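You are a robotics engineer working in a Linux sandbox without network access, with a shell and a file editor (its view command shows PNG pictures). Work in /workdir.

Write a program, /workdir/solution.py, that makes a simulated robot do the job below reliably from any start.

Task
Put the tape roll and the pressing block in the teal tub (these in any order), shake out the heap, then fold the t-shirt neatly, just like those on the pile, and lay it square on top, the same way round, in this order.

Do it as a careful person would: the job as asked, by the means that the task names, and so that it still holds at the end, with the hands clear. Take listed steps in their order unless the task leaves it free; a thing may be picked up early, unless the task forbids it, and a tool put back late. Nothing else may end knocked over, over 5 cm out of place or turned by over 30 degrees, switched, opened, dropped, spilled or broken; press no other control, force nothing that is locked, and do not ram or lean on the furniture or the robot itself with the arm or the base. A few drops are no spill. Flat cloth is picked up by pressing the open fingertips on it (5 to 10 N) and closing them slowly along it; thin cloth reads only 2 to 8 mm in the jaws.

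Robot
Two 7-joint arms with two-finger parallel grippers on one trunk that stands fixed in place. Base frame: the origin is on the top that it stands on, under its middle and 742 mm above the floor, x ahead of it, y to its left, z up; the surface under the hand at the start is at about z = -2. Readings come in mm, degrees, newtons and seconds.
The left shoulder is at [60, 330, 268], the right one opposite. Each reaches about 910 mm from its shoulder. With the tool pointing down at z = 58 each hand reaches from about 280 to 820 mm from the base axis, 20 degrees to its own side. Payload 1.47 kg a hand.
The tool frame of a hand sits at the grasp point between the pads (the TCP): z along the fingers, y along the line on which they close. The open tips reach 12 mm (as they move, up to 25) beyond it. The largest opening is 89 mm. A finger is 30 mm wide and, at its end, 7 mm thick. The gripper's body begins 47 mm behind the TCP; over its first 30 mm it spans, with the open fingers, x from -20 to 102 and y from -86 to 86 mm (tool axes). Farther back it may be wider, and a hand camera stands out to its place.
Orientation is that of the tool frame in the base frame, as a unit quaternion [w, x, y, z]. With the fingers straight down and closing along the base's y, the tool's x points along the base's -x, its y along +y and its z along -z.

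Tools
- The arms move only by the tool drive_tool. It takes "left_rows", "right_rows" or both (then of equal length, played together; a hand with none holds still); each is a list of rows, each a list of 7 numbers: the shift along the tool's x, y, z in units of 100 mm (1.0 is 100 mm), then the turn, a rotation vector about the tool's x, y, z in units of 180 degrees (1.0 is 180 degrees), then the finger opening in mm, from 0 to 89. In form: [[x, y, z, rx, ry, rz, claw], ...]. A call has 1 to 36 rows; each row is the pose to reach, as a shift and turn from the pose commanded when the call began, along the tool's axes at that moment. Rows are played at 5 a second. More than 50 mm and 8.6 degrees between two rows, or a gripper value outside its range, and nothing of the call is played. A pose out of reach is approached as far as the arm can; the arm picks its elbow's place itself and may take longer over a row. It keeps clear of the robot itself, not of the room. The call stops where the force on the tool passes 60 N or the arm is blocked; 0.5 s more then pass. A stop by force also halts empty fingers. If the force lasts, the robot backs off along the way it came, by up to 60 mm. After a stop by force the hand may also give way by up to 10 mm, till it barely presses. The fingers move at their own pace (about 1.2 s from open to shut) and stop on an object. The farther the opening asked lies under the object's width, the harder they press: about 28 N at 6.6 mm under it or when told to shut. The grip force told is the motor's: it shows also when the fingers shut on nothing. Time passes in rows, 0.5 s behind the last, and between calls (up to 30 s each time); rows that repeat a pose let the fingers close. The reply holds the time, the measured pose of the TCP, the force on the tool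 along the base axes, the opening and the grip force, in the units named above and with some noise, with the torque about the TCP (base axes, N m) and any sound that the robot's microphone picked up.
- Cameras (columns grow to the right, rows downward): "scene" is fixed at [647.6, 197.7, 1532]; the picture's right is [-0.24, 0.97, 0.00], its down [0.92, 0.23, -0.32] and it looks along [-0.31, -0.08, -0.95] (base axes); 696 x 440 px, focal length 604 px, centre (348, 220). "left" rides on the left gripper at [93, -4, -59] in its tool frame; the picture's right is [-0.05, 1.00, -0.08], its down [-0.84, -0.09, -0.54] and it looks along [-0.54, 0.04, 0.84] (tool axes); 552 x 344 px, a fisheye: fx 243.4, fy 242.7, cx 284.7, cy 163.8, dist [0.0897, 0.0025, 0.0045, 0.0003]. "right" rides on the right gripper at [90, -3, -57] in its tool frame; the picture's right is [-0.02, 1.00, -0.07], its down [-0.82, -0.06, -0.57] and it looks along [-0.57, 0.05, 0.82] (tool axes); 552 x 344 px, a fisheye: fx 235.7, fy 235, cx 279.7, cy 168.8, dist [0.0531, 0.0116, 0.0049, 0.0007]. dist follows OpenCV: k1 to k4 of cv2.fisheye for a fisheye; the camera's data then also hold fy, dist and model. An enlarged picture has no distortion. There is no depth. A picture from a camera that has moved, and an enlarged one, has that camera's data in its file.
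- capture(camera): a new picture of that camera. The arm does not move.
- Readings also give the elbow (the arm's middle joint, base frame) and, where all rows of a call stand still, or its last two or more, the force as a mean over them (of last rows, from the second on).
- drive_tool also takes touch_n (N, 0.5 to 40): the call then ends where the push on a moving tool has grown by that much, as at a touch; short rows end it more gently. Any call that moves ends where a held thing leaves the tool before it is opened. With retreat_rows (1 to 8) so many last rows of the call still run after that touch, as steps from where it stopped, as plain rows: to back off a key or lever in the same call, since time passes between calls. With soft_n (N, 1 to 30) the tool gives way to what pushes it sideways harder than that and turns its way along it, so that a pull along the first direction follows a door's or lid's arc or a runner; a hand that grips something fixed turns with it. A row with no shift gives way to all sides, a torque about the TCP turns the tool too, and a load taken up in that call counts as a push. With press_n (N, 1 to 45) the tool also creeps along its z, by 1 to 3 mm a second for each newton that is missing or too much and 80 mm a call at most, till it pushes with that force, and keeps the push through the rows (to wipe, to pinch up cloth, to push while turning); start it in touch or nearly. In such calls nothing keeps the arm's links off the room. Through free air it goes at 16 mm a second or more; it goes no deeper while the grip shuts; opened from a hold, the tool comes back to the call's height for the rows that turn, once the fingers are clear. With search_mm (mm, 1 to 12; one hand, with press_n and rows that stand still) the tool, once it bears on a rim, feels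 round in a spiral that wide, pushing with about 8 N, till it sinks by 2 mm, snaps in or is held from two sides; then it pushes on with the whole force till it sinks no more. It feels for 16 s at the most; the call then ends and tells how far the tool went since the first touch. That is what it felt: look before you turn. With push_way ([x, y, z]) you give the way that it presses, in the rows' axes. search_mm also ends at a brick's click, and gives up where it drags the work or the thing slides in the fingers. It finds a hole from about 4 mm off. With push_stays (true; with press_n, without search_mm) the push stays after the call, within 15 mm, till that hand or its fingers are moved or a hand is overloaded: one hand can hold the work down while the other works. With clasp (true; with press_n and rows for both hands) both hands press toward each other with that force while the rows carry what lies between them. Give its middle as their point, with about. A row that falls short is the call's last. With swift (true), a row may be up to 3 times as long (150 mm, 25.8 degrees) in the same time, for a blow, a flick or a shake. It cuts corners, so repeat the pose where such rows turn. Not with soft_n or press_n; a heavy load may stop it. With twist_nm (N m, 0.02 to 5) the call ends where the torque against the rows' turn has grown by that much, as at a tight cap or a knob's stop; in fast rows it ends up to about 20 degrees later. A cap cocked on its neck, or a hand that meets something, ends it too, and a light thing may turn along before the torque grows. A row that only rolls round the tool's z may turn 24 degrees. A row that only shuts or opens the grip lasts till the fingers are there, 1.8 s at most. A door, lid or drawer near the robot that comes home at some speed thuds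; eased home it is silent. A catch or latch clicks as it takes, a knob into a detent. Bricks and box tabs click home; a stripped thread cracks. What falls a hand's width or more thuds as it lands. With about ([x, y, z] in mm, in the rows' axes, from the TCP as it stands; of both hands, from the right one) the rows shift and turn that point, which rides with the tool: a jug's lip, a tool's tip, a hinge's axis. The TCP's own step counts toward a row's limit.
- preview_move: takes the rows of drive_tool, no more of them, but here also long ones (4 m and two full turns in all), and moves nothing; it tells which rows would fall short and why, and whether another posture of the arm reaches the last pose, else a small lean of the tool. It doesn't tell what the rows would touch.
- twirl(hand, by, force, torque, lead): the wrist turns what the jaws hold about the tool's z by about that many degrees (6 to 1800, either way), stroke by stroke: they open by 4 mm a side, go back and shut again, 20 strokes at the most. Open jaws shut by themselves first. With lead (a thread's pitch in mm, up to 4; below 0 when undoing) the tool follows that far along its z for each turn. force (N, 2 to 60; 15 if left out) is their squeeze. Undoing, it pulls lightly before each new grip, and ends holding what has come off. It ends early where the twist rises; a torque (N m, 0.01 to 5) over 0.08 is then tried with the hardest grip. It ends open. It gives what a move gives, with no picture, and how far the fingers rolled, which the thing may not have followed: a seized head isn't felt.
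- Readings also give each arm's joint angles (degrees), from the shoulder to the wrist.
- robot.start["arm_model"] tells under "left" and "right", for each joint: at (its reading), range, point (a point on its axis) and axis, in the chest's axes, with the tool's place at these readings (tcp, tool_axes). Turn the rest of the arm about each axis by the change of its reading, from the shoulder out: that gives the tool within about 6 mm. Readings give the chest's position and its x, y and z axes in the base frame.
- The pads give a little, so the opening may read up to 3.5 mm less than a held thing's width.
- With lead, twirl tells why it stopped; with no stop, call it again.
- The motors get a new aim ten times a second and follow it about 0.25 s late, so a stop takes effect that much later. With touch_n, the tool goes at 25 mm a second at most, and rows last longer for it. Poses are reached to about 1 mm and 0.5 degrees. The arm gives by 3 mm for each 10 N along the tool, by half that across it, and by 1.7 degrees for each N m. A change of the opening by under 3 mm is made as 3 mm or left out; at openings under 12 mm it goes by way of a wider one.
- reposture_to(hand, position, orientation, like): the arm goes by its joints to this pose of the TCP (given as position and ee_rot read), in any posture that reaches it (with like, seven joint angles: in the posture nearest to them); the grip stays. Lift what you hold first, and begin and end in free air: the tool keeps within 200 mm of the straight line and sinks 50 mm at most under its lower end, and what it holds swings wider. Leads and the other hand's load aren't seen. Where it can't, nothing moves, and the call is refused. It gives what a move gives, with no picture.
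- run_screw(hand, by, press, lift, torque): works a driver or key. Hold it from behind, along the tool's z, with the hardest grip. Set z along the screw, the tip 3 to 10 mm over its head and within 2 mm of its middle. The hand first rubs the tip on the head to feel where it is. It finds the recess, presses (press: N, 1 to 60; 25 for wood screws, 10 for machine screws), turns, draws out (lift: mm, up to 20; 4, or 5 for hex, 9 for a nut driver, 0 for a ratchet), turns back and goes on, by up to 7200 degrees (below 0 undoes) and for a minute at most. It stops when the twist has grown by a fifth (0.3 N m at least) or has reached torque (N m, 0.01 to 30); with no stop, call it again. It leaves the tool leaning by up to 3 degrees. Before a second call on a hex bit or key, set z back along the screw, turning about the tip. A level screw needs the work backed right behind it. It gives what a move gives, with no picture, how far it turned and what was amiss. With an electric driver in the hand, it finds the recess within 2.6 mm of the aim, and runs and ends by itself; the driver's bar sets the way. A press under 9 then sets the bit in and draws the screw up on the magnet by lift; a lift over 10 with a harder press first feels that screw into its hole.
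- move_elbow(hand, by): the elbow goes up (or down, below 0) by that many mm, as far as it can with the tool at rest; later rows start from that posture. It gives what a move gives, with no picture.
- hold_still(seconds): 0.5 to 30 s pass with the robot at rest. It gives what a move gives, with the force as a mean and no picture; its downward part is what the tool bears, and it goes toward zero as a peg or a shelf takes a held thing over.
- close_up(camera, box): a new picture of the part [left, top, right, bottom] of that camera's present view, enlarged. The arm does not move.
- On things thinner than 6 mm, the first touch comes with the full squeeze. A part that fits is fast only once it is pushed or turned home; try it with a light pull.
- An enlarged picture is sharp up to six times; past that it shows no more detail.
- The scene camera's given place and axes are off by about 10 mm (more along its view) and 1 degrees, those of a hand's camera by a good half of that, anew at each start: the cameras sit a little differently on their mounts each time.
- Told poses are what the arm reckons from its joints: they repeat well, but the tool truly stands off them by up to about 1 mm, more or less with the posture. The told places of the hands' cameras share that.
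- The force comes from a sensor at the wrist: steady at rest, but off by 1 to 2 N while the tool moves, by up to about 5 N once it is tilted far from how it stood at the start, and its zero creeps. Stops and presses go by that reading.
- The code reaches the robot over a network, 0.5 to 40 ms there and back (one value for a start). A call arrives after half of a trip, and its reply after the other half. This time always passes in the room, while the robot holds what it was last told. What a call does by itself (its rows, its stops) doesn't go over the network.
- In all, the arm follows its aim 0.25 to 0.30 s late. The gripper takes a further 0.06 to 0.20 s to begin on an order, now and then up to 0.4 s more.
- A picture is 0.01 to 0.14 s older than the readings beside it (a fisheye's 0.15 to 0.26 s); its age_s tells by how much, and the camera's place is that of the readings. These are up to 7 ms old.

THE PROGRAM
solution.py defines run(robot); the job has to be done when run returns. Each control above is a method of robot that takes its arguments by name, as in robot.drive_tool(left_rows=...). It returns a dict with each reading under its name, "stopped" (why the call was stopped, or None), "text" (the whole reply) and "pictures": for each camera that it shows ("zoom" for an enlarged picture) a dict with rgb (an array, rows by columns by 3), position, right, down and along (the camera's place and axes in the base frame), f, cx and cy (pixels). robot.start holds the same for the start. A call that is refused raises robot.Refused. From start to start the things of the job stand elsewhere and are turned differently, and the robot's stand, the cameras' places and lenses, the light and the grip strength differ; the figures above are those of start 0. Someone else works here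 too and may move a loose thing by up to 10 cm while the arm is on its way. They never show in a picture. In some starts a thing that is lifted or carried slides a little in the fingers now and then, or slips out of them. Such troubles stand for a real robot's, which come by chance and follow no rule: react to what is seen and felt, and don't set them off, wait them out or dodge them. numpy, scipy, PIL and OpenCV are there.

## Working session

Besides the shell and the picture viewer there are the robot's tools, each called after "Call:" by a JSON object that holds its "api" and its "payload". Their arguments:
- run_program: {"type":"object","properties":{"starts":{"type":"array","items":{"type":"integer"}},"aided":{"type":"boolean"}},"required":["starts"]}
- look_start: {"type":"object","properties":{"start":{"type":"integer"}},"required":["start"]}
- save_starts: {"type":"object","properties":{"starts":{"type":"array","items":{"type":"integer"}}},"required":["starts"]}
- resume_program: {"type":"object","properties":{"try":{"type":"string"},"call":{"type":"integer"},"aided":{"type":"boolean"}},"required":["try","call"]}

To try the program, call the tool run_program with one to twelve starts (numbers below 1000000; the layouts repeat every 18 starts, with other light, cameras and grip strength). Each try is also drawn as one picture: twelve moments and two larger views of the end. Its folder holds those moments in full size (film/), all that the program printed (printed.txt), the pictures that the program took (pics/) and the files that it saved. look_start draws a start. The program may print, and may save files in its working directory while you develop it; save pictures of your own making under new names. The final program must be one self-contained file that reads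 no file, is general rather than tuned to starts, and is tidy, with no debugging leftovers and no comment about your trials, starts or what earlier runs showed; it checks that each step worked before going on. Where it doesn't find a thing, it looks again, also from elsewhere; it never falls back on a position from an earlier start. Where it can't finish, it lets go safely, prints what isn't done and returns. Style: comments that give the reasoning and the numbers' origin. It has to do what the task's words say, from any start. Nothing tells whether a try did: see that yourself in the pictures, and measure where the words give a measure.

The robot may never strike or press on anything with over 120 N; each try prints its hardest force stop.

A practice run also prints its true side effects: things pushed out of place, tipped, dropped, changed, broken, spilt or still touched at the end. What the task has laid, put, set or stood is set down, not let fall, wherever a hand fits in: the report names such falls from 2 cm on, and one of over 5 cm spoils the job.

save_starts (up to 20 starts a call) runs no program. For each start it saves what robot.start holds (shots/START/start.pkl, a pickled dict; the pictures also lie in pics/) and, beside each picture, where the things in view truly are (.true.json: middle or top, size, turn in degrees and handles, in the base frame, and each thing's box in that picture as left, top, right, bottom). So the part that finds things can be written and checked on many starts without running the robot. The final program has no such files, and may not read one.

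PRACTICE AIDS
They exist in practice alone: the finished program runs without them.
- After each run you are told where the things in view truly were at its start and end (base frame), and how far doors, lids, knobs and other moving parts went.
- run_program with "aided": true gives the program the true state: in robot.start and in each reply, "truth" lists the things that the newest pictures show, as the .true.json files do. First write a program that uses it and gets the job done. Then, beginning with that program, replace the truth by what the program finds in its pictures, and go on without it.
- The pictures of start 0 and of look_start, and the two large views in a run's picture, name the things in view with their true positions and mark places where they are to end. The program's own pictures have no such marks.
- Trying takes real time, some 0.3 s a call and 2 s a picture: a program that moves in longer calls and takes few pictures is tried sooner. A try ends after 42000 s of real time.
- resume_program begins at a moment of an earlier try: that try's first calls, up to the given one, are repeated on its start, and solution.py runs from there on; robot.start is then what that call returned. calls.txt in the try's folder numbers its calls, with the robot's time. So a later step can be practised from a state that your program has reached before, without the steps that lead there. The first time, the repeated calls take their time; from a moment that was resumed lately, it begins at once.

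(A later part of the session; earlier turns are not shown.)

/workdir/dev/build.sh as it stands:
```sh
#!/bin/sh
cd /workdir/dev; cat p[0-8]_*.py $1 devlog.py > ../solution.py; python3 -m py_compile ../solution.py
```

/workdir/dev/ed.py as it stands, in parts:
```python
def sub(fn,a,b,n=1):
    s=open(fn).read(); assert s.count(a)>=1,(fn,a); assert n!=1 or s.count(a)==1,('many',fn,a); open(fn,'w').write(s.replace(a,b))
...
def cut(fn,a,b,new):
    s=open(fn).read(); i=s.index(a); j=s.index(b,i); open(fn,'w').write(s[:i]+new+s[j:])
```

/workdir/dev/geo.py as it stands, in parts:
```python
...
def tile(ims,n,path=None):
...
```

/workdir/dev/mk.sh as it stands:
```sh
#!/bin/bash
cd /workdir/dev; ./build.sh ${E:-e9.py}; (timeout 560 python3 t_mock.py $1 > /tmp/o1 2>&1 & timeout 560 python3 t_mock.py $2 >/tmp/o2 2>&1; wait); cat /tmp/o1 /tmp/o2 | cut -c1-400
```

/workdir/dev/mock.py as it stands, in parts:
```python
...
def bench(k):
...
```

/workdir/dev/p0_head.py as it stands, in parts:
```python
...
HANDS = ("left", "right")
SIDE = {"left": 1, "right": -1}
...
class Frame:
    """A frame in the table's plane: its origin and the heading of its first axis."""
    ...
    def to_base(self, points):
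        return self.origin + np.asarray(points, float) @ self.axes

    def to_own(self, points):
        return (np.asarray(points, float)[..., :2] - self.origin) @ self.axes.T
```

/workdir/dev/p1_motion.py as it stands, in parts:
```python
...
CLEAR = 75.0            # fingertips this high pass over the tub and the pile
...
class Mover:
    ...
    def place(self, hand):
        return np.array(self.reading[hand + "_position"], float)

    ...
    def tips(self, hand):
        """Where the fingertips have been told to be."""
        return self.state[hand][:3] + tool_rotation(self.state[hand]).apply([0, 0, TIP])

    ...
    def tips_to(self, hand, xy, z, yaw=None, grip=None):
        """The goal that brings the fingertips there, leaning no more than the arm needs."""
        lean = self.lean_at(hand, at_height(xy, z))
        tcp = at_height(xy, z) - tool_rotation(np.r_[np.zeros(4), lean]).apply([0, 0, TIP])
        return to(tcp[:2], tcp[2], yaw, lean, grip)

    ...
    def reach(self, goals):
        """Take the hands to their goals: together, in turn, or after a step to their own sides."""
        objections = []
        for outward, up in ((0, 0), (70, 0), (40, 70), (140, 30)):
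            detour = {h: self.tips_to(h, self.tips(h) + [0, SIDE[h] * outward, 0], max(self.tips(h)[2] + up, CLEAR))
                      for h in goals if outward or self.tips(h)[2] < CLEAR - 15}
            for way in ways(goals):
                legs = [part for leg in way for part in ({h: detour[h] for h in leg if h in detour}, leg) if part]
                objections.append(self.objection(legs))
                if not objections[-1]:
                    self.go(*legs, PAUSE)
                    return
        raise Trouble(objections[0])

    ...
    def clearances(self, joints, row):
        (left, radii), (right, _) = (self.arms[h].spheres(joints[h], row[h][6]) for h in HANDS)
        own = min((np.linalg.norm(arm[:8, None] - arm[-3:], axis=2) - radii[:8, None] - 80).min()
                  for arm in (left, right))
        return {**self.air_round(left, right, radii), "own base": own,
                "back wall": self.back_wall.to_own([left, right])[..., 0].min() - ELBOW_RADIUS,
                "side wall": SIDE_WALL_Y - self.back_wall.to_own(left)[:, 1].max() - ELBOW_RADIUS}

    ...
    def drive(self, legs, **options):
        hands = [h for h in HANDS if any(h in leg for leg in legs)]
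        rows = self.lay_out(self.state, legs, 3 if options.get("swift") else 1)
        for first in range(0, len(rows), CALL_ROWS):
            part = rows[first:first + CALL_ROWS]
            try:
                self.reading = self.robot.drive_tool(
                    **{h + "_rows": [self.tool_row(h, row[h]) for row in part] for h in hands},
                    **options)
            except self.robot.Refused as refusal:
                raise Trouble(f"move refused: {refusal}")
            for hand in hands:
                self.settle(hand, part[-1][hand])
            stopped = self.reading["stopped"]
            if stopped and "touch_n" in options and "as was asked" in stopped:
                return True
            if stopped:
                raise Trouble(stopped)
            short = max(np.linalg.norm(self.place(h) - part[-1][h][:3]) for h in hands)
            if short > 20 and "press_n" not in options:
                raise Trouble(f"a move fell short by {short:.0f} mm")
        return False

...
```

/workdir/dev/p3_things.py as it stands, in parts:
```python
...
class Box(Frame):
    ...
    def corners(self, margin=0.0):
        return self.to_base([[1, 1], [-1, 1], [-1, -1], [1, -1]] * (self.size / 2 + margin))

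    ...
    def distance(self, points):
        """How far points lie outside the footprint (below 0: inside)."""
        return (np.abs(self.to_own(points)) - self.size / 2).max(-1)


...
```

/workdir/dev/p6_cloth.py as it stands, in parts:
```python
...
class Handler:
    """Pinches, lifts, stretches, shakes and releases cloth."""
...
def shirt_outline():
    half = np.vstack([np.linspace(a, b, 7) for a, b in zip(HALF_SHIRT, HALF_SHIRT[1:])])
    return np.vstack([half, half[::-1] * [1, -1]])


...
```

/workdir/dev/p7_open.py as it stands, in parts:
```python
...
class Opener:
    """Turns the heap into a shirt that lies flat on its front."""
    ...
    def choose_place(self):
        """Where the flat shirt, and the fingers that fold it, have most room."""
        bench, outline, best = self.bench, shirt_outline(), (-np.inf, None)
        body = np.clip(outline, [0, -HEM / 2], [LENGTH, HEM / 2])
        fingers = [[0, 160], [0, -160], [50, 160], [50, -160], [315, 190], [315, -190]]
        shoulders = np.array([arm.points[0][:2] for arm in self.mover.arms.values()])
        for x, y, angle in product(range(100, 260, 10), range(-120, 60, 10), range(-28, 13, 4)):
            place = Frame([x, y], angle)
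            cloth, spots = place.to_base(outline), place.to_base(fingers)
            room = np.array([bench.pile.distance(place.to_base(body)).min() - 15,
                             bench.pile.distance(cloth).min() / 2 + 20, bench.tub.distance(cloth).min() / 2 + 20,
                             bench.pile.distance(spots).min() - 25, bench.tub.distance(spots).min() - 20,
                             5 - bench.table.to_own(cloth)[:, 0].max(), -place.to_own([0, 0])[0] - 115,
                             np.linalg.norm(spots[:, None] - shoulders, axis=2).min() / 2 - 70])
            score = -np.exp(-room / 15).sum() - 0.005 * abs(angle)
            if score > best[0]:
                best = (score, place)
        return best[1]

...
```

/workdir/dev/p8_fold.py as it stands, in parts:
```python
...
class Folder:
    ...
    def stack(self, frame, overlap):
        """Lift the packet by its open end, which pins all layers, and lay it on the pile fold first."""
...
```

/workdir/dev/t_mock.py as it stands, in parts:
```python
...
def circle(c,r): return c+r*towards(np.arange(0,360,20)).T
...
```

```bash
cd /workdir/dev; cat p8_fold.py e9.py mock.py t_mock.py devlog.py off.py ed.py
```

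```text
# ---------------------------------------------------------------- folding and stacking

SIDE_BEND, CROSS_BEND = 20.0, 35.0      # the cloth that the round of a fold takes up
# A fold's path as (way across, height), in radii: flatter than a half circle, so it doesn't pull.
ARC = ((0.6, 0.45), (0.0, 0.8), (-0.6, 0.5), (-1.0, 0.0))


class Folder:
    """Folds the sides onto the back and the collar onto the hem, and stacks the packet."""

    def __init__(self, bench, handler):
        self.bench, self.mover, self.handler = bench, bench.mover, handler

    def see_pile(self):
        """Measure the pile's top shirt from straight above."""
        bench = self.bench
        for yaw in (180, 230, 130):
            above = bench.pile.origin + 45 * towards(yaw)
            self.mover.travel({"left": bench.over("left", above, 260, yaw, OPEN), **bench.aside("right")})
            pile = measure_pile(bench.look("left"), bench.pile, bench.level)
            if pile:
                note('pile', pile.origin, pile.angle, pile.size)  #dev
                return pile
            bench.pile = bench.search(find_pile, "pile")
        raise Trouble("the pile can't be made out")

    def fold_side(self, cloth, frame, sign, line):
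        """Turn over what lies beyond the line on one side, by the hem corner and the sleeve."""
        outward, own = sign * frame.axes[1], frame.to_own(cloth.points) * [1, sign]
        corner = (frame.to_base([22, np.median(cloth.extent(frame, 1, sign, [14, 22, 30]))]), outward)
        sleeve, choices = own[own[:, 0] > 240], []
        # If the tub or the pile is too near the sleeve's end, a pinch farther in does as well.
        for inward in (0, 15, 30, 45, 60):
            reach = sleeve[:, 1].max() - 3 - inward
            middle = np.median(sleeve[np.abs(sleeve[:, 1] - reach + BITE / 2) < 5, 0])
            choices += [(inward, {hand: corner, OTHER[hand]: (frame.to_base([middle, sign * reach]), outward)})
                        for hand in HANDS]

        def route(held):
            waypoints = [{} for _ in ARC]
            for hand, (along, out) in zip(held, frame.to_own(list(held.values())) * [1, sign]):
                pivot = line + SIDE_BEND / 2
                for waypoint, (across, up) in zip(waypoints, ARC):
                    waypoint[hand] = (frame.to_base([along, sign * (pivot + across * (out - pivot))]),
                                      14 + up * (out - line + 8), 0)
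            return waypoints

        self.handler.carry(*self.handler.pinch(choices, route), step=25)
        self.handler.release(-outward, VAR['side_sweep'])

    def fold_sides(self, frame, width, wanted):
        """Returns the strip: its cloth, frame, length and width."""
        bench = self.bench
        self.fold_side(Cloth(bench, bench.overview()), frame, 1, wanted / 2)
        cloth = Cloth(bench, bench.overview())
        frame, _ = cloth.squared(frame, cloth.side(frame, -1, 50, 200) + [width / 2, 0, 0])
        first = cloth.side(frame, 1, 30, 360)
        note('STAGE first', first * [1, 400, 1])  #dev
        # Half of the first fold's error is made up, which keeps the collar near the middle too.
        error = first[0] + first[1] * LENGTH / 2 - wanted / 2
        self.fold_side(cloth, frame, -1, wanted / 2 - np.clip(error / 2, -4, 8))
        cloth = Cloth(bench, bench.overview(), 8)
        left, right = (cloth.side(frame, sign, 30, 360) for sign in (1, -1))
        frame, length = cloth.squared(frame, (left + right) / 2)
        widths = (left - right)[0] + (left - right)[1] * np.array([0, length])
        note('STAGE strip', left * [1, 400, 1], right * [1, 400, 1], length, widths)  #dev
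        return cloth, frame, length, widths.mean()

    def fold_across(self, cloth, frame, length, width, wanted):
        """Take the shoulders over to the hem; returns how far they are to overlap it."""
        apart = width / 2 - 20
        ends = cloth.extent(frame, 0, 1, [apart, -apart])
        spots = {h: (frame.to_base([end, SIDE[h] * apart]), frame.axes[0]) for h, end in zip(HANDS, ends)}
        overlap = np.clip(2 * wanted + CROSS_BEND - 2 * length + ends.mean(), 0, 15)
        bite = VAR['cross_bite']
        pivot = (ends.mean() - overlap) / 2
        # First the strip is drawn away from the robot, where two hands have room side by side.
        ahead = Frame(frame.to_base([np.clip(215 - frame.origin[0], 0, 110), 0]), frame.angle)

        def route(held):
            return [{h: (ahead.to_base([pivot + across * (end - bite - pivot), SIDE[h] * apart]),
                         22 + up * (end - bite - pivot), 0) for h, end in zip(HANDS, ends)}
                    for across, up in ((0.98, 0.1), *ARC)]

        self.handler.carry(*self.handler.pinch([(0, spots)], route, bite, 8), step=25)
        self.handler.release(-frame.axes[0], VAR['cross_sweep'])
        return ahead, overlap

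    def stack(self, frame, overlap):
        """Lift the packet by its open end, which pins all layers, and lay it on the pile fold first."""
        bench, pile = self.bench, self.see_pile()
        cloth = Cloth(bench, bench.overview(), 15)
        left, right = (cloth.side(frame, sign, 30, 150) for sign in (1, -1))
        frame, length = cloth.squared(frame, (left + right) / 2)
        apart = (left - right) @ [1, 40, 0] / 2 - 22
        note('STAGE packet', frame.origin, frame.angle, left * [1, 200, 1], right * [1, 200, 1], length)  #dev
        ends = cloth.extent(frame, 0, -1, [apart, -apart])
        spots = {h: (frame.to_base([end, SIDE[h] * apart]), -frame.axes[0]) for h, end in zip(HANDS, ends)}
        goal, turn = Frame(pile.to_base([-length / 2 + 4, 0]), pile.angle), wrap(pile.angle - frame.angle)

        def route(held):
            own = {h: frame.to_own(xy) for h, xy in held.items()}
            hanging = length - np.mean([along for along, _ in own.values()])
            lift = [{h: (frame.to_base(own[h] + [hanging * ahead, 0]), height, 0) for h in HANDS}
                    for ahead, height in ((0.25, 0.6 * hanging), (0.8, hanging + PILE_HEIGHT + 45))]
            return lift + [{h: (goal.to_base(own[h] + [(hanging + 25) * ahead, 0]),
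                                PILE_HEIGHT + 8 + hanging * up, turn) for h in HANDS}
                           for ahead, up in ((1, 1.2), (1, 1), (0.62, 0.82), (0.3, 0.55), (0.1, 0.25), (0, 0))]

        way = self.handler.pinch([(0, spots)], route, VAR['packet_bite'] + overlap, 16)
        self.handler.carry(*way[:3], step=25)
        bench.robot.capture(camera='scene'); bench.look('left'); bench.look('right')  #dev
        self.handler.carry(*way[3:], step=20)
        self.handler.release(-goal.axes[0])
        self.see_pile()
        bench.overview()  #dev

    def fold_and_stack(self, frame, width):
        length_wanted, width_wanted = self.see_pile().size - 8
        cloth, frame, length, width = self.fold_sides(frame, width, width_wanted)
        self.stack(*self.fold_across(cloth, frame, length, width, length_wanted))


import random
VAR=dict(side_sweep=20,cross_bite=38,cross_sweep=20,packet_bite=34)
def run(robot):
    rnd=random.Random(str(robot.start['right_position'])); VAR.update({k:rnd.choice(v) for k,v in dict(side_sweep=[0,20],cross_bite=[30,42],cross_sweep=[0,22],packet_bite=[30,42]).items()})
    note('var',VAR)
    b=Bench(robot); b.get_ready(); Stower(b).stow_both(); b.keep_clear()
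    hd=Handler(b); op=Opener(b,hd)
    Folder(b,hd).fold_and_stack(*op.open_out())
"""Kinematic mock: rows are played on the arm model; perception is stubbed by the test."""
import os,pickle,sys,time,numpy as np
src=open('/workdir/solution.py').read().split('# ---- development only')[0]
exec(compile(src,'solution.py','exec'))
NOTES=[]
def note(*a): NOTES.append(' '.join(str(np.round(x,0).tolist()) if isinstance(x,(np.ndarray,float)) else str(x) for x in a))
def snap(*a): pass
L=pickle.load(open('/workdir/dev/layouts.pkl','rb'))
class Robot:
    class Refused(Exception): pass
    def __init__(s,k):
        s.start=dict(L[k][3]); s.things=dict(L[k][2]); s.t=0; s.tc=0; s.span=490; s.rep=0
        s.arms={h:Arm(s.start['arm_model'][h],np.array(s.start['chest position'])) for h in HANDS}
        s.q={h:np.radians(s.start[h+'_joint angles']) for h in HANDS}; s.w={h:89 for h in HANDS}
    def read(s,stopped=None):
        r={'stopped':stopped,'time':s.t}
        for h in HANDS:
            p,R,_,_=s.arms[h].forward(s.q[h])
            r.update({h+'_position':p,h+'_ee_rot':np.roll(Rotation.from_matrix(R).as_quat(),1),h+'_joint angles':np.degrees(s.q[h]),h+'_gripper_width':max(s.w[h],4),h+'_contact_force':[0,0,0],h+'_grasp_force':28})
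        if os.environ.get('V'):
            f=sys._getframe(2); st=[]
            while f and len(st)<3: st.append(f.f_code.co_name); f=f.f_back
            print('<'.join(st[1:])[:24].ljust(24),*[str(r[h+'_position'].round().astype(int).tolist()+r[h+'_joint angles'].round().astype(int).tolist()[:6]).replace(' ','') for h in HANDS])
        return r
    def move_elbow(s,hand,by): s.q[hand]=s.arms[hand].posture(s.mover.state[hand]); return s.read()
    def capture(s,**k): pass
    def reposture_to(s,hand,like,**k): s.q[hand]=np.radians(like); s.rep+=1; return s.read()
    def drive_tool(s,**k):
        hs=[h for h in HANDS if h+'_rows' in k]; P={h:s.arms[h].forward(s.q[h])[:2] for h in hs}; assert hs
        n=len(k[hs[0]+'_rows']); s.t+=0.5+0.2*n; s.tc+=(0.5+0.2*n)*(min(s.w.values())==0)
        for i in range(n):
            for h in hs:
                r=np.array(k[h+'_rows'][i]); p=P[h][0]+P[h][1]@r[:3]*100; R=Rotation.from_matrix(P[h][1])*Rotation.from_rotvec(r[3:6]*np.pi)
                fz=R.apply([0,0,1.]); st=np.r_[p,0,unit(fz[:2])*np.degrees(np.arccos(np.clip(-fz[2],-1,1))),0]; st[3]-=(tool_rotation(st).inv()*R).as_rotvec(degrees=True)[2]
                s.q[h]=s.arms[h].follow(s.q[h],st); s.w[h]=r[6]
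            if 'touch_n' in k and i==min(3,n-1): return s.read('as was asked')
        return s.read()
def bench(k):
    r=Robot(k); b=Bench.__new__(Bench); b.robot=r; T=L[k][2]
    r.mover=b.mover=Mover(r); b.set_table(Frame([620,0],0)); b.level=-3
    t=T['teal tub']; b.tub=Box(t['top'],wrap(t['yaw']+90,180),np.array(t['size'][::-1])+10,41)
    t=T.get('folded orange t-shirt') or {'centre':[400,260],'corners':[[0,0],[0,0],[0,1],[0,0]]}; c=np.array(t['corners']); b.pile=Box(t['centre'],{1:79,5:-73,10:-15}.get(k,heading(c[2]-c[3])-90),(214,184),46)
    b.look=lambda *a,**k:None
    first=b.lookouts()[0]; b.mover.go({'right':first['right']})
    for h in HANDS[::-1]: b.mover.take_posture(h,first[h])
    b.set_table(Frame(L[k][0],L[k][1])); b.top=b.pile; b.pile=Box(b.top.to_base([-3,-3]),b.top.angle,(222,192),46); b.keep_clear()
    return b
import mock
from mock import *
import traceback
RealCloth=Cloth
def poly_cloth(b,P):
    own=(b.table.to_own(P)-[-570,-560])/2; m=np.zeros(b.plane.shape[:2],np.uint8); cv2.fillPoly(m,[own[:,::-1].round().astype(np.int32)],1)
    b.cloth=lambda *a:m>0
    return RealCloth(b,None)
def circle(c,r): return c+r*towards(np.arange(0,360,20)).T
def rect(F,x0,x1,w): return F.to_base([[x0,w/2],[x1,w/2],[x1,-w/2],[x0,-w/2]])
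ONLY=os.environ.get('ONLY')
for k in map(int,sys.argv[1:]):
    t0=time.time(); NOTES.clear(); b=bench(k); hd=Handler(b); op=Opener(b,hd); fo=Folder(b,hd); rng=np.random.default_rng(k); Q=[]
    mock.Cloth=lambda *a:poly_cloth(b,Q.pop(0)); mock.measure_pile=lambda *a:b.top
    G,P,O=op.gap,op.place,shirt_outline()
    def step(name,fn):
        if ONLY and name not in ONLY: return
        try: b.overview(); fn()
        except Trouble as e:
            print('  TROUBLE',name,(NOTES[-1] if 'NOWAY' in NOTES[-1] else str(e)).replace(' too close at','').replace(', ',',').replace('(','').replace(')','').replace('array','').replace('.','').replace('  ',' '),*[f.name for f in traceback.extract_tb(e.__traceback__)][3:])
            try: op.put_down()
            except Trouble as e: print('  PUT DOWN',e)
    Q[:]=[circle(G.to_base([-150,0])+rng.normal(0,20,2),50),circle(G.to_base([-110,0])+rng.normal(0,10,2),50)]+[circle(G.to_base([-100,80*(-1)**k]),50)]*2+[rect(G,-250,-40,312)]
    step('shake',lambda:op.shake_out(poly_cloth(b,circle(b.table.to_base([-260,-50]),110))))
    step('flat',lambda:op.lay_flat(poly_cloth(b,G.to_base([[-40,156],[-40,-156],[-200,-156],[-300,0],[-200,156]])).hem()))
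    step('over',lambda:op.turn_over(poly_cloth(b,P.to_base(O)).hem()))
    A=Frame(G.to_base([-190,0]),G.angle-90); e=max(-130,70-op.gap_width/2)-26
    step('again',lambda:op.lay_flat((Frame(A.to_base([e,0]),A.angle),312)))
    Q[:]=[P.to_base(O),P.to_base(np.minimum(O,[999,88])),P.to_base(np.clip(O,[0,-88],[999,88]))]
    step('sides',lambda:fo.fold_sides(P,312,176))
    step('cross',lambda:fo.fold_across(poly_cloth(b,P.to_base(np.clip(O,[0,-88],[999,88]))),P,430,176,206))
    P=Frame(P.to_base([np.clip(215-P.origin[0],0,110),0]),P.angle); Q[:]=[rect(P,-5,195,180)]
    step('stack',lambda:fo.stack(P,0))
    ob=[n for n in NOTES if n.startswith('obj')]
    print(k,f'cpu {time.time()-t0:.0f} t {b.robot.t:.0f} cloth {b.robot.tc:.0f}',op.place.origin,P.angle,len(ob),' '.join(n[5:].split(' [')[0].replace("'left': ",'').replace("'right': ",'').replace(' ','') for n in NOTES if n.startswith('plan')),flush=True)
# ---- development only: records calls and notes
import time as _time, pickle as _pickle, sys as _sys
class Rec:
    def __init__(s, robot):
        s._r=robot; s.start=robot.start; s.Refused=robot.Refused; s.t0=_time.time(); s.calls=[]; s.truth=robot.start.get('truth'); s.f=open('log.txt','w'); s.n=0; s.now=robot.start['time']; s.pics=[]
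        s.things={t['name']:t for t in reversed(s.truth or [])}
        global REC; REC=s
    def __getattr__(s, name):
        def call(**kw):
            f=_sys._getframe(1); st=[]
            while f and len(st)<3:
                if f.f_code.co_name not in ('go','<dictcomp>','<listcomp>','<genexpr>'): st.append(f.f_code.co_name)
                f=f.f_back
            r=getattr(s._r,name)(**kw); s.n+=1
            if r.get('truth'): s.truth=r['truth']; s.things.update({t['name']:t for t in reversed(s.truth)})
            for c,p in r.get('pictures',{}).items():
                s.pics.append(dict(n=s.n,cam=kw.get('camera'),where=st,things=dict(s.things),pic={**p,'rgb':cv2.imencode('.png',np.ascontiguousarray(p['rgb']))[1]}))
            s.calls.append((name,st,kw,{k:v for k,v in r.items() if k!='pictures'}))
            if 'left_position' in r:
                s.now=r['time']; i=lambda v:','.join(str(int(round(x))) for x in v)
                ex=[l for l in r['text'].split('\n') if not l.startswith(('time','left','right','chest','stopped'))]
                t=s.things.get('orange t-shirt')
                s.f.write(f"  #{s.n} {r['time']:.1f}|{_time.time()-s.t0:.0f} {'<'.join(st[:2])} "+' '.join(f"{h[0]}[{i(r[h+'_position'])}]F{i(r[h+'_contact_force'])} w{r[h+'_gripper_width']}" for h in HANDS)+f" {(r.get('stopped') or '')[:110]} {ex or ''}"+(f" T {' '.join(i(c) for c in t.get('own_corners',[]))} n{i(t.get('neck',[]))} o{t.get('lies_open')} h{t['top_z']:.0f}" if t else '')+"\n"); s.f.flush()
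            return r
        return call
    def done(s):
        _pickle.dump(dict(calls=s.calls,pics=s.pics,start=s.start),open('log.pkl','wb')); s.f.close()
REC=None
def note(*a):
    t=' '.join(str(np.round(x,1).tolist()) if isinstance(x,(np.ndarray,float,np.floating)) else str(x) for x in a)
    if REC: REC.f.write(f"* #{REC.n} {t}\n"); REC.f.flush()
    else: print(t)
def snap(name,im):
    if REC: cv2.imwrite(f"dbg_{REC.n:03d}_{name}.png",np.ascontiguousarray(im[...,::-1]) if im.ndim==3 else im)
_run=run
def run(robot):
    r=Rec(robot)
    try: _run(r)
    except Exception:
        import traceback; note('CRASH',traceback.format_exc()); print(traceback.format_exc()[-300:])
    finally: r.done()
import pickle,glob,os,time,sys
from geo import tile
for _f in sorted(glob.glob('/workdir/dev/p[0-9]_*.py')): exec(compile(open(_f).read(),_f,'exec'))
def note(*a): pass
def snap(*a): pass
def load(run):
    D=pickle.load(open(glob.glob(f'/workdir/runs/{run}/log.pkl')[0],'rb'))
    for p in D['pics']: p['pic']['rgb']=cv2.imdecode(p['pic']['rgb'],1)
    return D
def top(v,z=0,x0=50,x1=650,y0=-500,y1=500,res=2.):
    X,Y=np.meshgrid(np.arange(x1,x0,-res),np.arange(y1,y0,-res),indexing='ij')
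    return np.nan_to_num(v.sample(v.rgb,np.stack([X,Y,X*0+z],-1))).astype(np.uint8)
f=lambda v,d=0:str(np.round(v,d).tolist() if d else np.round(v).astype(int).tolist()).replace(' ','')
def sub(fn,a,b,n=1):
    s=open(fn).read(); assert s.count(a)>=1,(fn,a); assert n!=1 or s.count(a)==1,('many',fn,a); open(fn,'w').write(s.replace(a,b))
def between(fn,a,b,new):
    s=open(fn).read(); i=s.index(a); j=s.index(b,i+1) if b else len(s); open(fn,'w').write(s[:i]+new+s[j:])
def cut(fn,a,b,new):
    s=open(fn).read(); i=s.index(a); j=s.index(b,i); open(fn,'w').write(s[:i]+new+s[j:])
```

```bash
cd /workdir/dev; cat p5_tub.py; cat lay.py | head -40; ls /workdir/runs | tail -40
```

```text
# ---------------------------------------------------------------- into the tub

CARRY = TUB_HEIGHT + 12     # a carried thing just clears the rim, so a slip is no long fall


class Stower:
    """Puts the block along one side of the tub, and the tape in the lane beside it."""

    hand = "right"

    def __init__(self, bench):
        self.bench, self.mover = bench, bench.mover

    def move(self, xy, height, yaw=None, grip=None, **leg):
        return {self.hand: self.bench.over(self.hand, xy, height, yaw, grip), **leg}

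    def look_from_above(self, xy, height, yaw, grip=None):
        self.mover.travel({**self.move(xy, height, yaw, grip), **self.bench.aside(OTHER[self.hand])})
        return self.bench.look(self.hand)

    def see_tub(self, yaw):
        """Look down on the tub, follow it if it has been moved, and measure it."""
        bench = self.bench
        for _ in range(3):
            view = self.look_from_above(bench.tub.origin, 200, yaw)
            rough = find_tub([view], bench.plane, bench.level)
            fitted = fit_box(view, rough or bench.tub, bench.level, TUB_RED)
            if fitted:
                bench.tub = fitted
                note('tub', fitted.origin, fitted.angle, fitted.size)  #dev
                return view
            bench.tub = bench.search(find_tub, "tub")
        raise Trouble("the tub can't be made out")

    def contents(self):
        """The block and the tape, or None for each that isn't in the tub."""
        view, tub = self.see_tub(-180), self.bench.tub
        plane = grid(tub, (-170, 170), (-140, 140), 2)
        floor, inside = self.bench.level + TUB_FLOOR, tub.distance(plane) < -15
        block = find_block([view], plane, floor, inside)
        if block:
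            block = fit_box(view, block, floor, BLOCK_RED) or block
        return block, find_tape([view], plane, floor, inside)

    def find_again(self, finder, xy, yaw):
        """Look from close by, as someone may have moved the thing while the arm was on its way."""
        view, plane = self.look_from_above(xy, 110, yaw, OPEN), self.bench.plane
        found = finder([view], plane, self.bench.level, np.linalg.norm(plane - xy, axis=-1) < 20)
        if found is None:
            raise Trouble("the thing is no longer where it was")
        return view, found

    def grasp(self, xy, yaw, top, height, widths):
        """Close on a thing with the fingertips at this height, and lift it."""
        self.mover.go(self.move(xy, top + 25, yaw, widths[1] + 14), PAUSE)
        # The wide jaws are shorter than shut ones, so they have passed its top when this ends.
        if self.mover.go(self.move(xy, height), touch_n=6):
            raise Trouble("the fingers came down on something")
        self.mover.go({self.hand: to(grip=0)})
        self.mover.go(self.move(xy, height + CARRY, step=25))
        if not widths[0] < self.mover.width(self.hand) < widths[1]:
            raise Trouble("the grasp missed")

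    def set_down(self, entry, place, yaw, height):
        """Lower the held thing into the tub at entry, shift it to place and let go."""
        mover, floor = self.mover, height + TUB_FLOOR
        mover.go(self.move(entry, height + CARRY, yaw, step=30), PAUSE)
        self.check_tub()
        if mover.go(self.move(entry, floor + 7), touch_n=5) \
                and mover.tips(self.hand)[2] > self.bench.level + floor + 16:
            raise Trouble("something is in the way in the tub")
        if np.linalg.norm(place - entry) > 2:
            mover.go(self.move(place, mover.tips(self.hand)[2] - self.bench.level), touch_n=4)
        mover.go(self.move(mover.tips(self.hand), floor - 6, step=2), touch_n=3)
        note('down', mover.tips(self.hand)[2] - self.bench.level - height, mover.force(self.hand))  #dev
        mover.go({self.hand: to(grip=mover.width(self.hand) + 8)})
        mover.go(self.move(mover.tips(self.hand), CLEAR, step=15))

    def stow_block(self, tape):
        bench = self.bench
        block = bench.search(find_block, "block")
        yaw = wrap(block.angle, 180) - 180
        view, block = self.find_again(find_block, block.origin, yaw)
        block = fit_box(view, block, bench.level, BLOCK_RED) or block
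        note('block', block.origin, block.angle, block.size)  #dev
        self.grasp(block.origin, yaw + wrap(block.angle - yaw, 180), BLOCK_HEIGHT, 17, (33, 52))
        tub = bench.tub
        # 14 mm stay between block and wall, for the finger and its opening.
        shift = tub.size[1] / 2 - TUB_WALL / 2 - self.mover.width(self.hand) / 2 - 14
        side = -1 if tape is None else -np.sign(tub.to_own(tape)[1])
        place = tub.to_base([0, side * shift])
        self.set_down(tub.origin if tape is None else place, place, wrap(tub.angle, 180) - 180, 17)

    def stow_tape(self, block):
        bench = self.bench
        tape = bench.search(find_tape, "tape", enlarged=True)
        # The jaws close along the tub's nearest wall, which may leave no room for a finger.
        beside = np.argmax(np.abs(bench.tub.to_own(tape)) - bench.tub.size / 2)
        yaw = wrap(bench.tub.angle, 180) - 180 + 90 * beside
        _, tape = self.find_again(find_tape, tape, yaw)
        note('tape', tape)  #dev
        self.grasp(tape, yaw, TAPE_HEIGHT, 2, (38, 62))
        tub = bench.tub
        side = -np.sign(tub.to_own(block.origin)[1])
        lane = (side * tub.to_own(block.corners())[:, 1]).max(), (tub.size[1] - TUB_WALL) / 2
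        place = tub.to_base([0, side * np.mean(lane)])
        note('lane', lane)  #dev
        self.set_down(place, place, wrap(tub.angle, 180) - 90, 2)

    def check_tub(self):
        """Make sure, from just over it, that the tub is still where it was measured."""
        bench, view = self.bench, self.bench.look(self.hand)
        red = view.sample(view.red, at_height(bench.plane, bench.level + TUB_HEIGHT))
        outside = bench.tub.distance(bench.plane)
        wrong = (red < TUB_RED) & (outside > 22) | (np.abs(red) < 0.04) & (outside < -15)
        note('check tub', opened(wrong, 2).sum())  #dev
        if opened(wrong, 2).sum() > 250:
            raise Trouble("the tub has been moved")

    def put_back(self):
        """Set down on the bare table whatever is still in the jaws, and open them."""
        mover = self.mover
        if mover.state[self.hand][6] == 0 and mover.width(self.hand) > 12:
            bare = self.bench.table.to_base([-70, self.bench.tub.origin[1] + 190])
            high = min(mover.tips(self.hand)[2] - self.bench.level + CARRY, CARRY + 25)
            mover.go(self.move(mover.tips(self.hand), high), self.move(bare, high, step=30))
            mover.go(self.move(bare, 0), touch_n=4)
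        if mover.state[self.hand][6] == 0:
            mover.go({self.hand: to(grip=mover.width(self.hand) + 15)})

    def stow_both(self):
        for _ in range(8):
            try:
                block, tape = self.contents()
                if block is None:
                    self.stow_block(tape)
                elif tape is None:
                    self.stow_tape(block)
                else:
                    return
            except Trouble as trouble:
                print("Trying again at the tub:", trouble)
                self.put_back()
        raise Trouble("the tape and the block are not both in the tub")


from off import *
import json
def layout(s):
    S=pickle.load(open(f'/workdir/shots/{s}/start.pkl','rb'))
    T={}
    for fn in glob.glob(f'/workdir/shots/{s}/pics/*.true.json'):
        for t in json.load(open(fn))['things']:
            if t['name']=='folded orange t-shirt' and t['name'] in T and T[t['name']]['top_z']>t['top_z']: continue
            if t['name']=='teal tub' and 'top' not in t: continue
            T[t['name']]=t
    return S,T
if __name__=='__main__':
    ims=[];L={}
    for s in range(18):
        S,T=layout(s); table=find_front_edge([View(p) for p in S['pictures'].values()])
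        L[s]=(table.origin,table.angle,T,{k:v for k,v in S.items() if k!='pictures'})
        im=top(View(S['pictures']['scene']),0,-100,700,-560,560,3.4).copy()
        P=lambda p:(int((560-p[1])/3.4),int((700-p[0])/3.4))
        for y in (330,-330):
            for r in (230,712): cv2.circle(im,P((60,y)),int(r/3.4),(0,0,255),1)
        c=np.array(T['folded orange t-shirt']['corners'])
        cv2.putText(im,f"{s} e{table.origin[0]:.0f}",(5,15),0,0.5,(255,255,0),1)
        ims.append(im)
    pickle.dump(L,open('layouts.pkl','wb'))
    tile(ims,4,'/tmp/a.png'); print(json.dumps(S['arm_model']['right']))
005_start3
005_start8
006_start2
007_start2
008_start0
008_start1
008_start10
008_start14
008_start17
008_start2
008_start3
008_start4
008_start5
008_start6
008_start7
008_start8
009_start10
009_start2
009_start6
009_start9
010_start18
010_start19
010_start20
010_start21
010_start22
010_start23
010_start24
010_start25
010_start26
010_start27
010_start28
010_start29
012_start18
012_start19
012_start37
012_start43
012_start46
012_start47
012_start55
012_start73
```

```bash
cd /workdir/dev; ./build.sh e9.py; cat > t_place.py <<'EOF'
import mock
from mock import *
from geo import tile
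ims=[]
for k in range(18):
    b=bench(k); hd=Handler(b); op=Opener(b,hd)
    im=np.full((200,270,3),235,np.uint8); s=3.6
    P=lambda p:np.stack([(480-np.asarray(p)[...,1])/s,(650-np.asarray(p)[...,0])/s],-1).round().astype(np.int32)
    cv2.fillPoly(im,[P(b.tub.corners())],(0,160,160)); cv2.fillPoly(im,[P(b.pile.corners())],(230,120,40))
    cv2.arrowedLine(im,tuple(P(b.top.origin)),tuple(P(b.top.to_base([90,0]))),(0,0,0))
    cv2.polylines(im,[P(op.place.to_base(shirt_outline()))],True,(200,0,0))
    cv2.polylines(im,[P(b.table.to_base([[0,-600],[0,600]]))],False,(0,0,0))
    for y in (330,-330): cv2.circle(im,tuple(P([60,y])),int(60/s),(0,0,255),-1)
    cv2.circle(im,tuple(P([0,0])),int(55/s),(0,0,255),-1)
    cv2.putText(im,f"{k} {op.place.origin.round().tolist()} {op.place.angle:.0f}",(5,12),0,0.4,(0,0,0),1); ims.append(im)
    print(k,b.table.origin.round(),round(b.table.angle),'pile',b.top.origin.round(),round(b.top.angle),'tub',b.tub.origin.round(),round(b.tub.angle),'gap',round(op.gap.origin[1]),round(op.gap_width))
tile(ims,5,'/tmp/a.png')
EOF
python3 t_place.py
```

```text
0 [528.   0.] -2 pile [376. 289.] 8 tub [ 356. -401.] 13 gap -84 464
1 [588.   0.] 2 pile [395. 291.] 79 tub [ 482. -367.] -2 gap -69 431
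2 [500.   0.] 3 pile [314. 351.] 8 tub [ 392. -315.] 0 gap 1 468
3 [600.   0.] -3 pile [397. 234.] 1 tub [ 430. -391.] 4 gap -111 421
4 [572.   0.] -4 pile [342. 267.] 26 tub [ 393. -401.] 8 gap -117 414
5 [566.   0.] -4 pile [394. 231.] -73 tub [ 429. -378.] 7 gap -117 356
6 [618.   0.] -4 pile [454. 275.] 14 tub [ 411. -389.] -4 gap -108 444
7 [546.   0.] -1 pile [305. 280.] 8 tub [ 404. -379.] -7 gap -82 450
8 [606.   0.] 4 pile [400. 282.] 22 tub [ 494. -338.] 16 gap -44 389
9 [560.   0.] 4 pile [294. 317.] 13 tub [ 444. -317.] 29 gap -3 406
10 [500.   0.] -6 pile [307. 203.] -15 tub [ 328. -351.] 0 gap -120 341
11 [536.   0.] -6 pile [388. 236.] 2 tub [ 345. -394.] 5 gap -116 412
12 [588.   0.] 3 pile [345. 318.] 25 tub [ 436. -331.] 9 gap -35 423
13 [600.   0.] 6 pile [371. 348.] 16 tub [ 477. -357.] 5 gap -18 505
14 [512.   0.] -2 pile [312. 277.] 16 tub [ 343. -346.] 1 gap -80 397
15 [582.   0.] 6 pile [296. 371.] 15 tub [ 502. -270.] 11 gap 41 455
16 [528.   0.] 4 pile [274. 332.] 3 tub [ 430. -329.] -13 gap -1 464
17 [608.   0.] 0 pile [420. 292.] 1 tub [ 458. -410.] -5 gap -77 505
```

View /tmp/a.png

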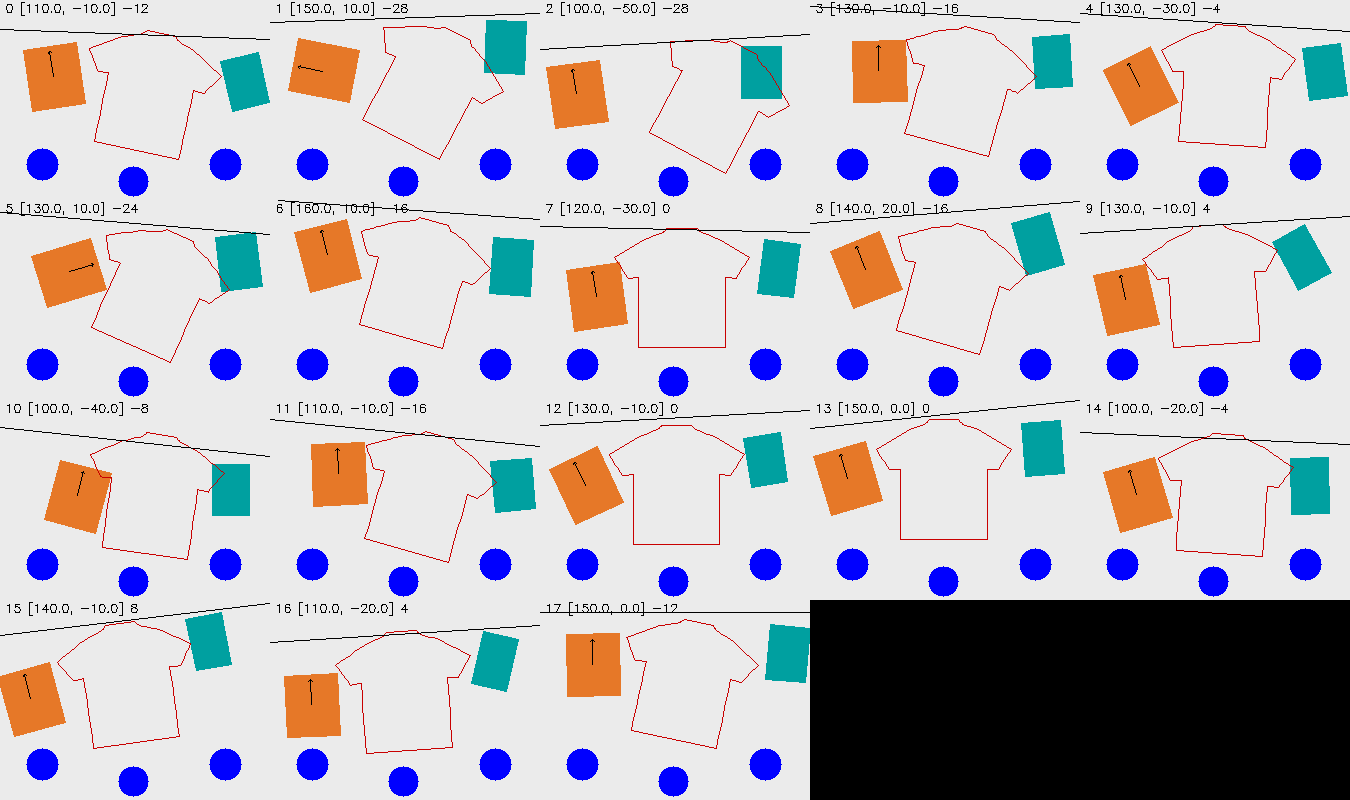

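```bash
cd /workdir/dev; python3 - <<'EOF'
from ed import *
sub('p1_motion.py',"radii[:8, None] - 80).min()","radii[:8, None] - 68).min()")
sub('p1_motion.py',"        hands = [h for h in HANDS if any(h in leg for leg in legs)]\n","        hands = [h for h in HANDS if any(h in leg for leg in legs)] or HANDS\n")
sub('p1_motion.py',"""        for outward, up in ((0, 0), (70, 0), (40, 70), (140, 30)):
            detour = {h: self.tips_to(h, self.tips(h) + [0, SIDE[h] * outward, 0], max(self.tips(h)[2] + up, CLEAR))
                      for h in goals if outward or self.tips(h)[2] < CLEAR - 15}""",
"""        for ahead, outward, up in ((0, 0, 0), (0, 70, 0), (70, 0, 0), (0, 40, 70), (0, 140, 30), (-70, 0, 0)):
            detour = {h: self.tips_to(h, self.tips(h) + [ahead, SIDE[h] * outward, 0], max(self.tips(h)[2] + up, CLEAR))
                      for h in goals if ahead or outward or self.tips(h)[2] < CLEAR - 15}""")
sub('p1_motion.py',"or after a step to their own sides","or after a step aside")
cut('p7_open.py',"        for x, y, angle in product(","            if score > best[0]:","""        for x, y, angle in product(range(110, 260, 10), range(-120, 60, 10), range(-16, 13, 4)):
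            place = Frame([x, y], angle)
            cloth, trunk, spots = (place.to_base(points) for points in (outline, body, fingers))
            room = [5 - bench.table.to_own(cloth)[:, 0].max(), -place.to_own([0, 0])[0] - 115,
                    np.linalg.norm(spots[:, None] - shoulders, axis=2).min() - 155]
            for box in (bench.pile, bench.tub):
                room += [box.distance(trunk).min() - 15, box.distance(spots).min() - 25,
                         box.distance(cloth).min() / 2 + 15]
            score = -np.exp(-np.array(room) / 15).sum() - 0.03 * abs(angle)
""")
EOF
python3 t_place.py >/dev/null; ./mk.sh "0 1 2 3 4 5 6 7 8" "9 10 11 12 13 14 15 16 17"
```

```text
0 cpu 4 t 209 cloth 116 [110.   0.] -12.0 0 3{-209} 1{273} 1{-265} 2{268,-272} 8{258,-102} 7{178,-182} 7{-192,168} 22{168,-192} 2{258,-282} 2{258,-282}
  TROUBLE stack NOWAY arms [[237, 66, 42,254],[ 199, -65, 42,-106]] a wrist can't turn that far pinch plan
1 cpu 24 t 189 cloth 105 [150.  20.] -16.0 297 1{209} 1{-279} 1{266} 2{272,-268} share0.0 7{254,-106} 7{182,-178} share0.0 7{164,-196} 52{164,-196} 2{254,-286}
2 cpu 5 t 205 cloth 111 [110. -10.] 4.0 33 2{191} 1{-272} 1{279} 2{273,-267} 174{94,-126} 7{183,-177} share0.0 37{-176,184} 32{184,-166} 2{274,-266} 2{274,-266}
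3 cpu 4 t 211 cloth 117 [130. -10.] -16.0 0 3{168} 1{-278} 1{261} 2{267,-273} 7{254,-106} 7{177,-183} 52{164,-196} 37{164,-196} 2{254,-286} 2{254,-286}
  TROUBLE stack back wall [[259,299,125,296],[ 317, 179, 125,-244]] release go
4 cpu 4 t 215 cloth 127 [130. -20.] -4.0 0 0{-190} 1{276} 1{-265} 2{266,-274} 18{266,-104} 7{176,-184} 37{176,-184} 7{177,-183} 2{266,-274} 2{265,-275} share0.0
  TROUBLE stack NOWAY arms [[234, 25, 42,258],[ 205,-108, 42,-102]] a wrist can't turn that far pinch plan
5 cpu 30 t 186 cloth 103 [120. -20.] -12.0 411 0{-207} 1{272} 2{-293} 2{266,-274} 8{258,-102} 7{176,-184} 62{168,-202} 52{168,-192} 2{258,-282}
6 cpu 4 t 213 cloth 117 [160.  10.] -16.0 0 1{210} 1{-277} 1{275} 2{266,-274} 7{254,-106} 7{176,-184} 7{164,-196} 37{164,-196} 2{254,-286} 12{254,-276}
7 cpu 3 t 211 cloth 117 [110. -10.] -4.0 0 0{231} 1{-275} 1{262} 2{269,-271} 18{266,-104} 7{179,-181} 52{-184,176} 7{176,-184} 2{266,-274} 2{265,-275}
8 cpu 4 t 213 cloth 118 [150.  10.] -12.0 0 2{-152} 2{281} 0{-260} 2{274,-266} 8{258,-102} 7{184,-176} 7{168,-192} 46{168,-202} 2{258,-282} 2{258,-282}
  TROUBLE sides pile [[439,222, 30,170],[ 142, 138, 30,-180]] fold_side pinch go
9 cpu 5 t 190 cloth 104 [120.   0.] 0.0 24 1{-170} 2{280} 2{-284} 2{274,-266} 184{100,-130} 7{184,-176} 18{-180,170} 2{270,-270} 2{270,-270}
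10 cpu 4 t 206 cloth 113 [110. -30.] -8.0 0 0{230} 1{-277} 1{272} 2{264,-276} 18{262,-108} 7{174,-186} 16{182,-188} 67{172,-188} 2{262,-278} 2{262,-278}
11 cpu 4 t 207 cloth 114 [110. -10.] -16.0 0 0{-252} 1{273} 2{-292} 2{264,-276} 7{254,-106} 7{174,-186} 37{164,-196} 52{165,-195} 2{254,-286} 2{254,-286}
12 cpu 4 t 211 cloth 115 [140.   0.] 0.0 0 2{191} 1{-274} 1{280} 2{273,-267} 9{270,-90} 7{183,-177} 32{-180,170} 22{179,-181} 2{270,-270} 2{270,-270} share0.0
13 cpu 8 t 213 cloth 115 [150.   0.] 0.0 66 1{-229} 1{278} 1{-274} 2{276,-264} 9{270,-90} 7{186,-174} elbowright elbowleft 18{-180,170} 7{180,-180} 2{270,-270} 110{60,-260}
14 cpu 4 t 207 cloth 114 [110. -10.] -4.0 0 3{169} 1{-277} 1{275} 2{268,-272} 18{266,-104} 7{178,-182} 52{-184,176} 37{176,-184} 2{266,-274} 2{266,-274}
15 cpu 8 t 214 cloth 114 [140. -10.] 8.0 63 -1{-270} 2{292} 1{-271} 2{276,-264} 19{268,-82} 7{186,-174} elbowright elbowleft 22{-172,188} 37{188,-172} 2{278,-262} 109{68,-252} elbowleft
16 cpu 5 t 212 cloth 117 [110.   0.] 0.0 24 1{-170} 1{279} 1{-262} 2{274,-266} 184{100,-130} 7{184,-176} 7{-180,180} 22{180,-180} 2{270,-270} 2{270,-270} elbowleft
17 cpu 4 t 209 cloth 115 [150.   0.] -12.0 0 -1{-211} 1{279} 1{-273} 2{270,-270} 8{258,-102} 7{180,-180} 22{168,-192} 16{168,-202} 2{258,-282} 2{258,-282}
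```

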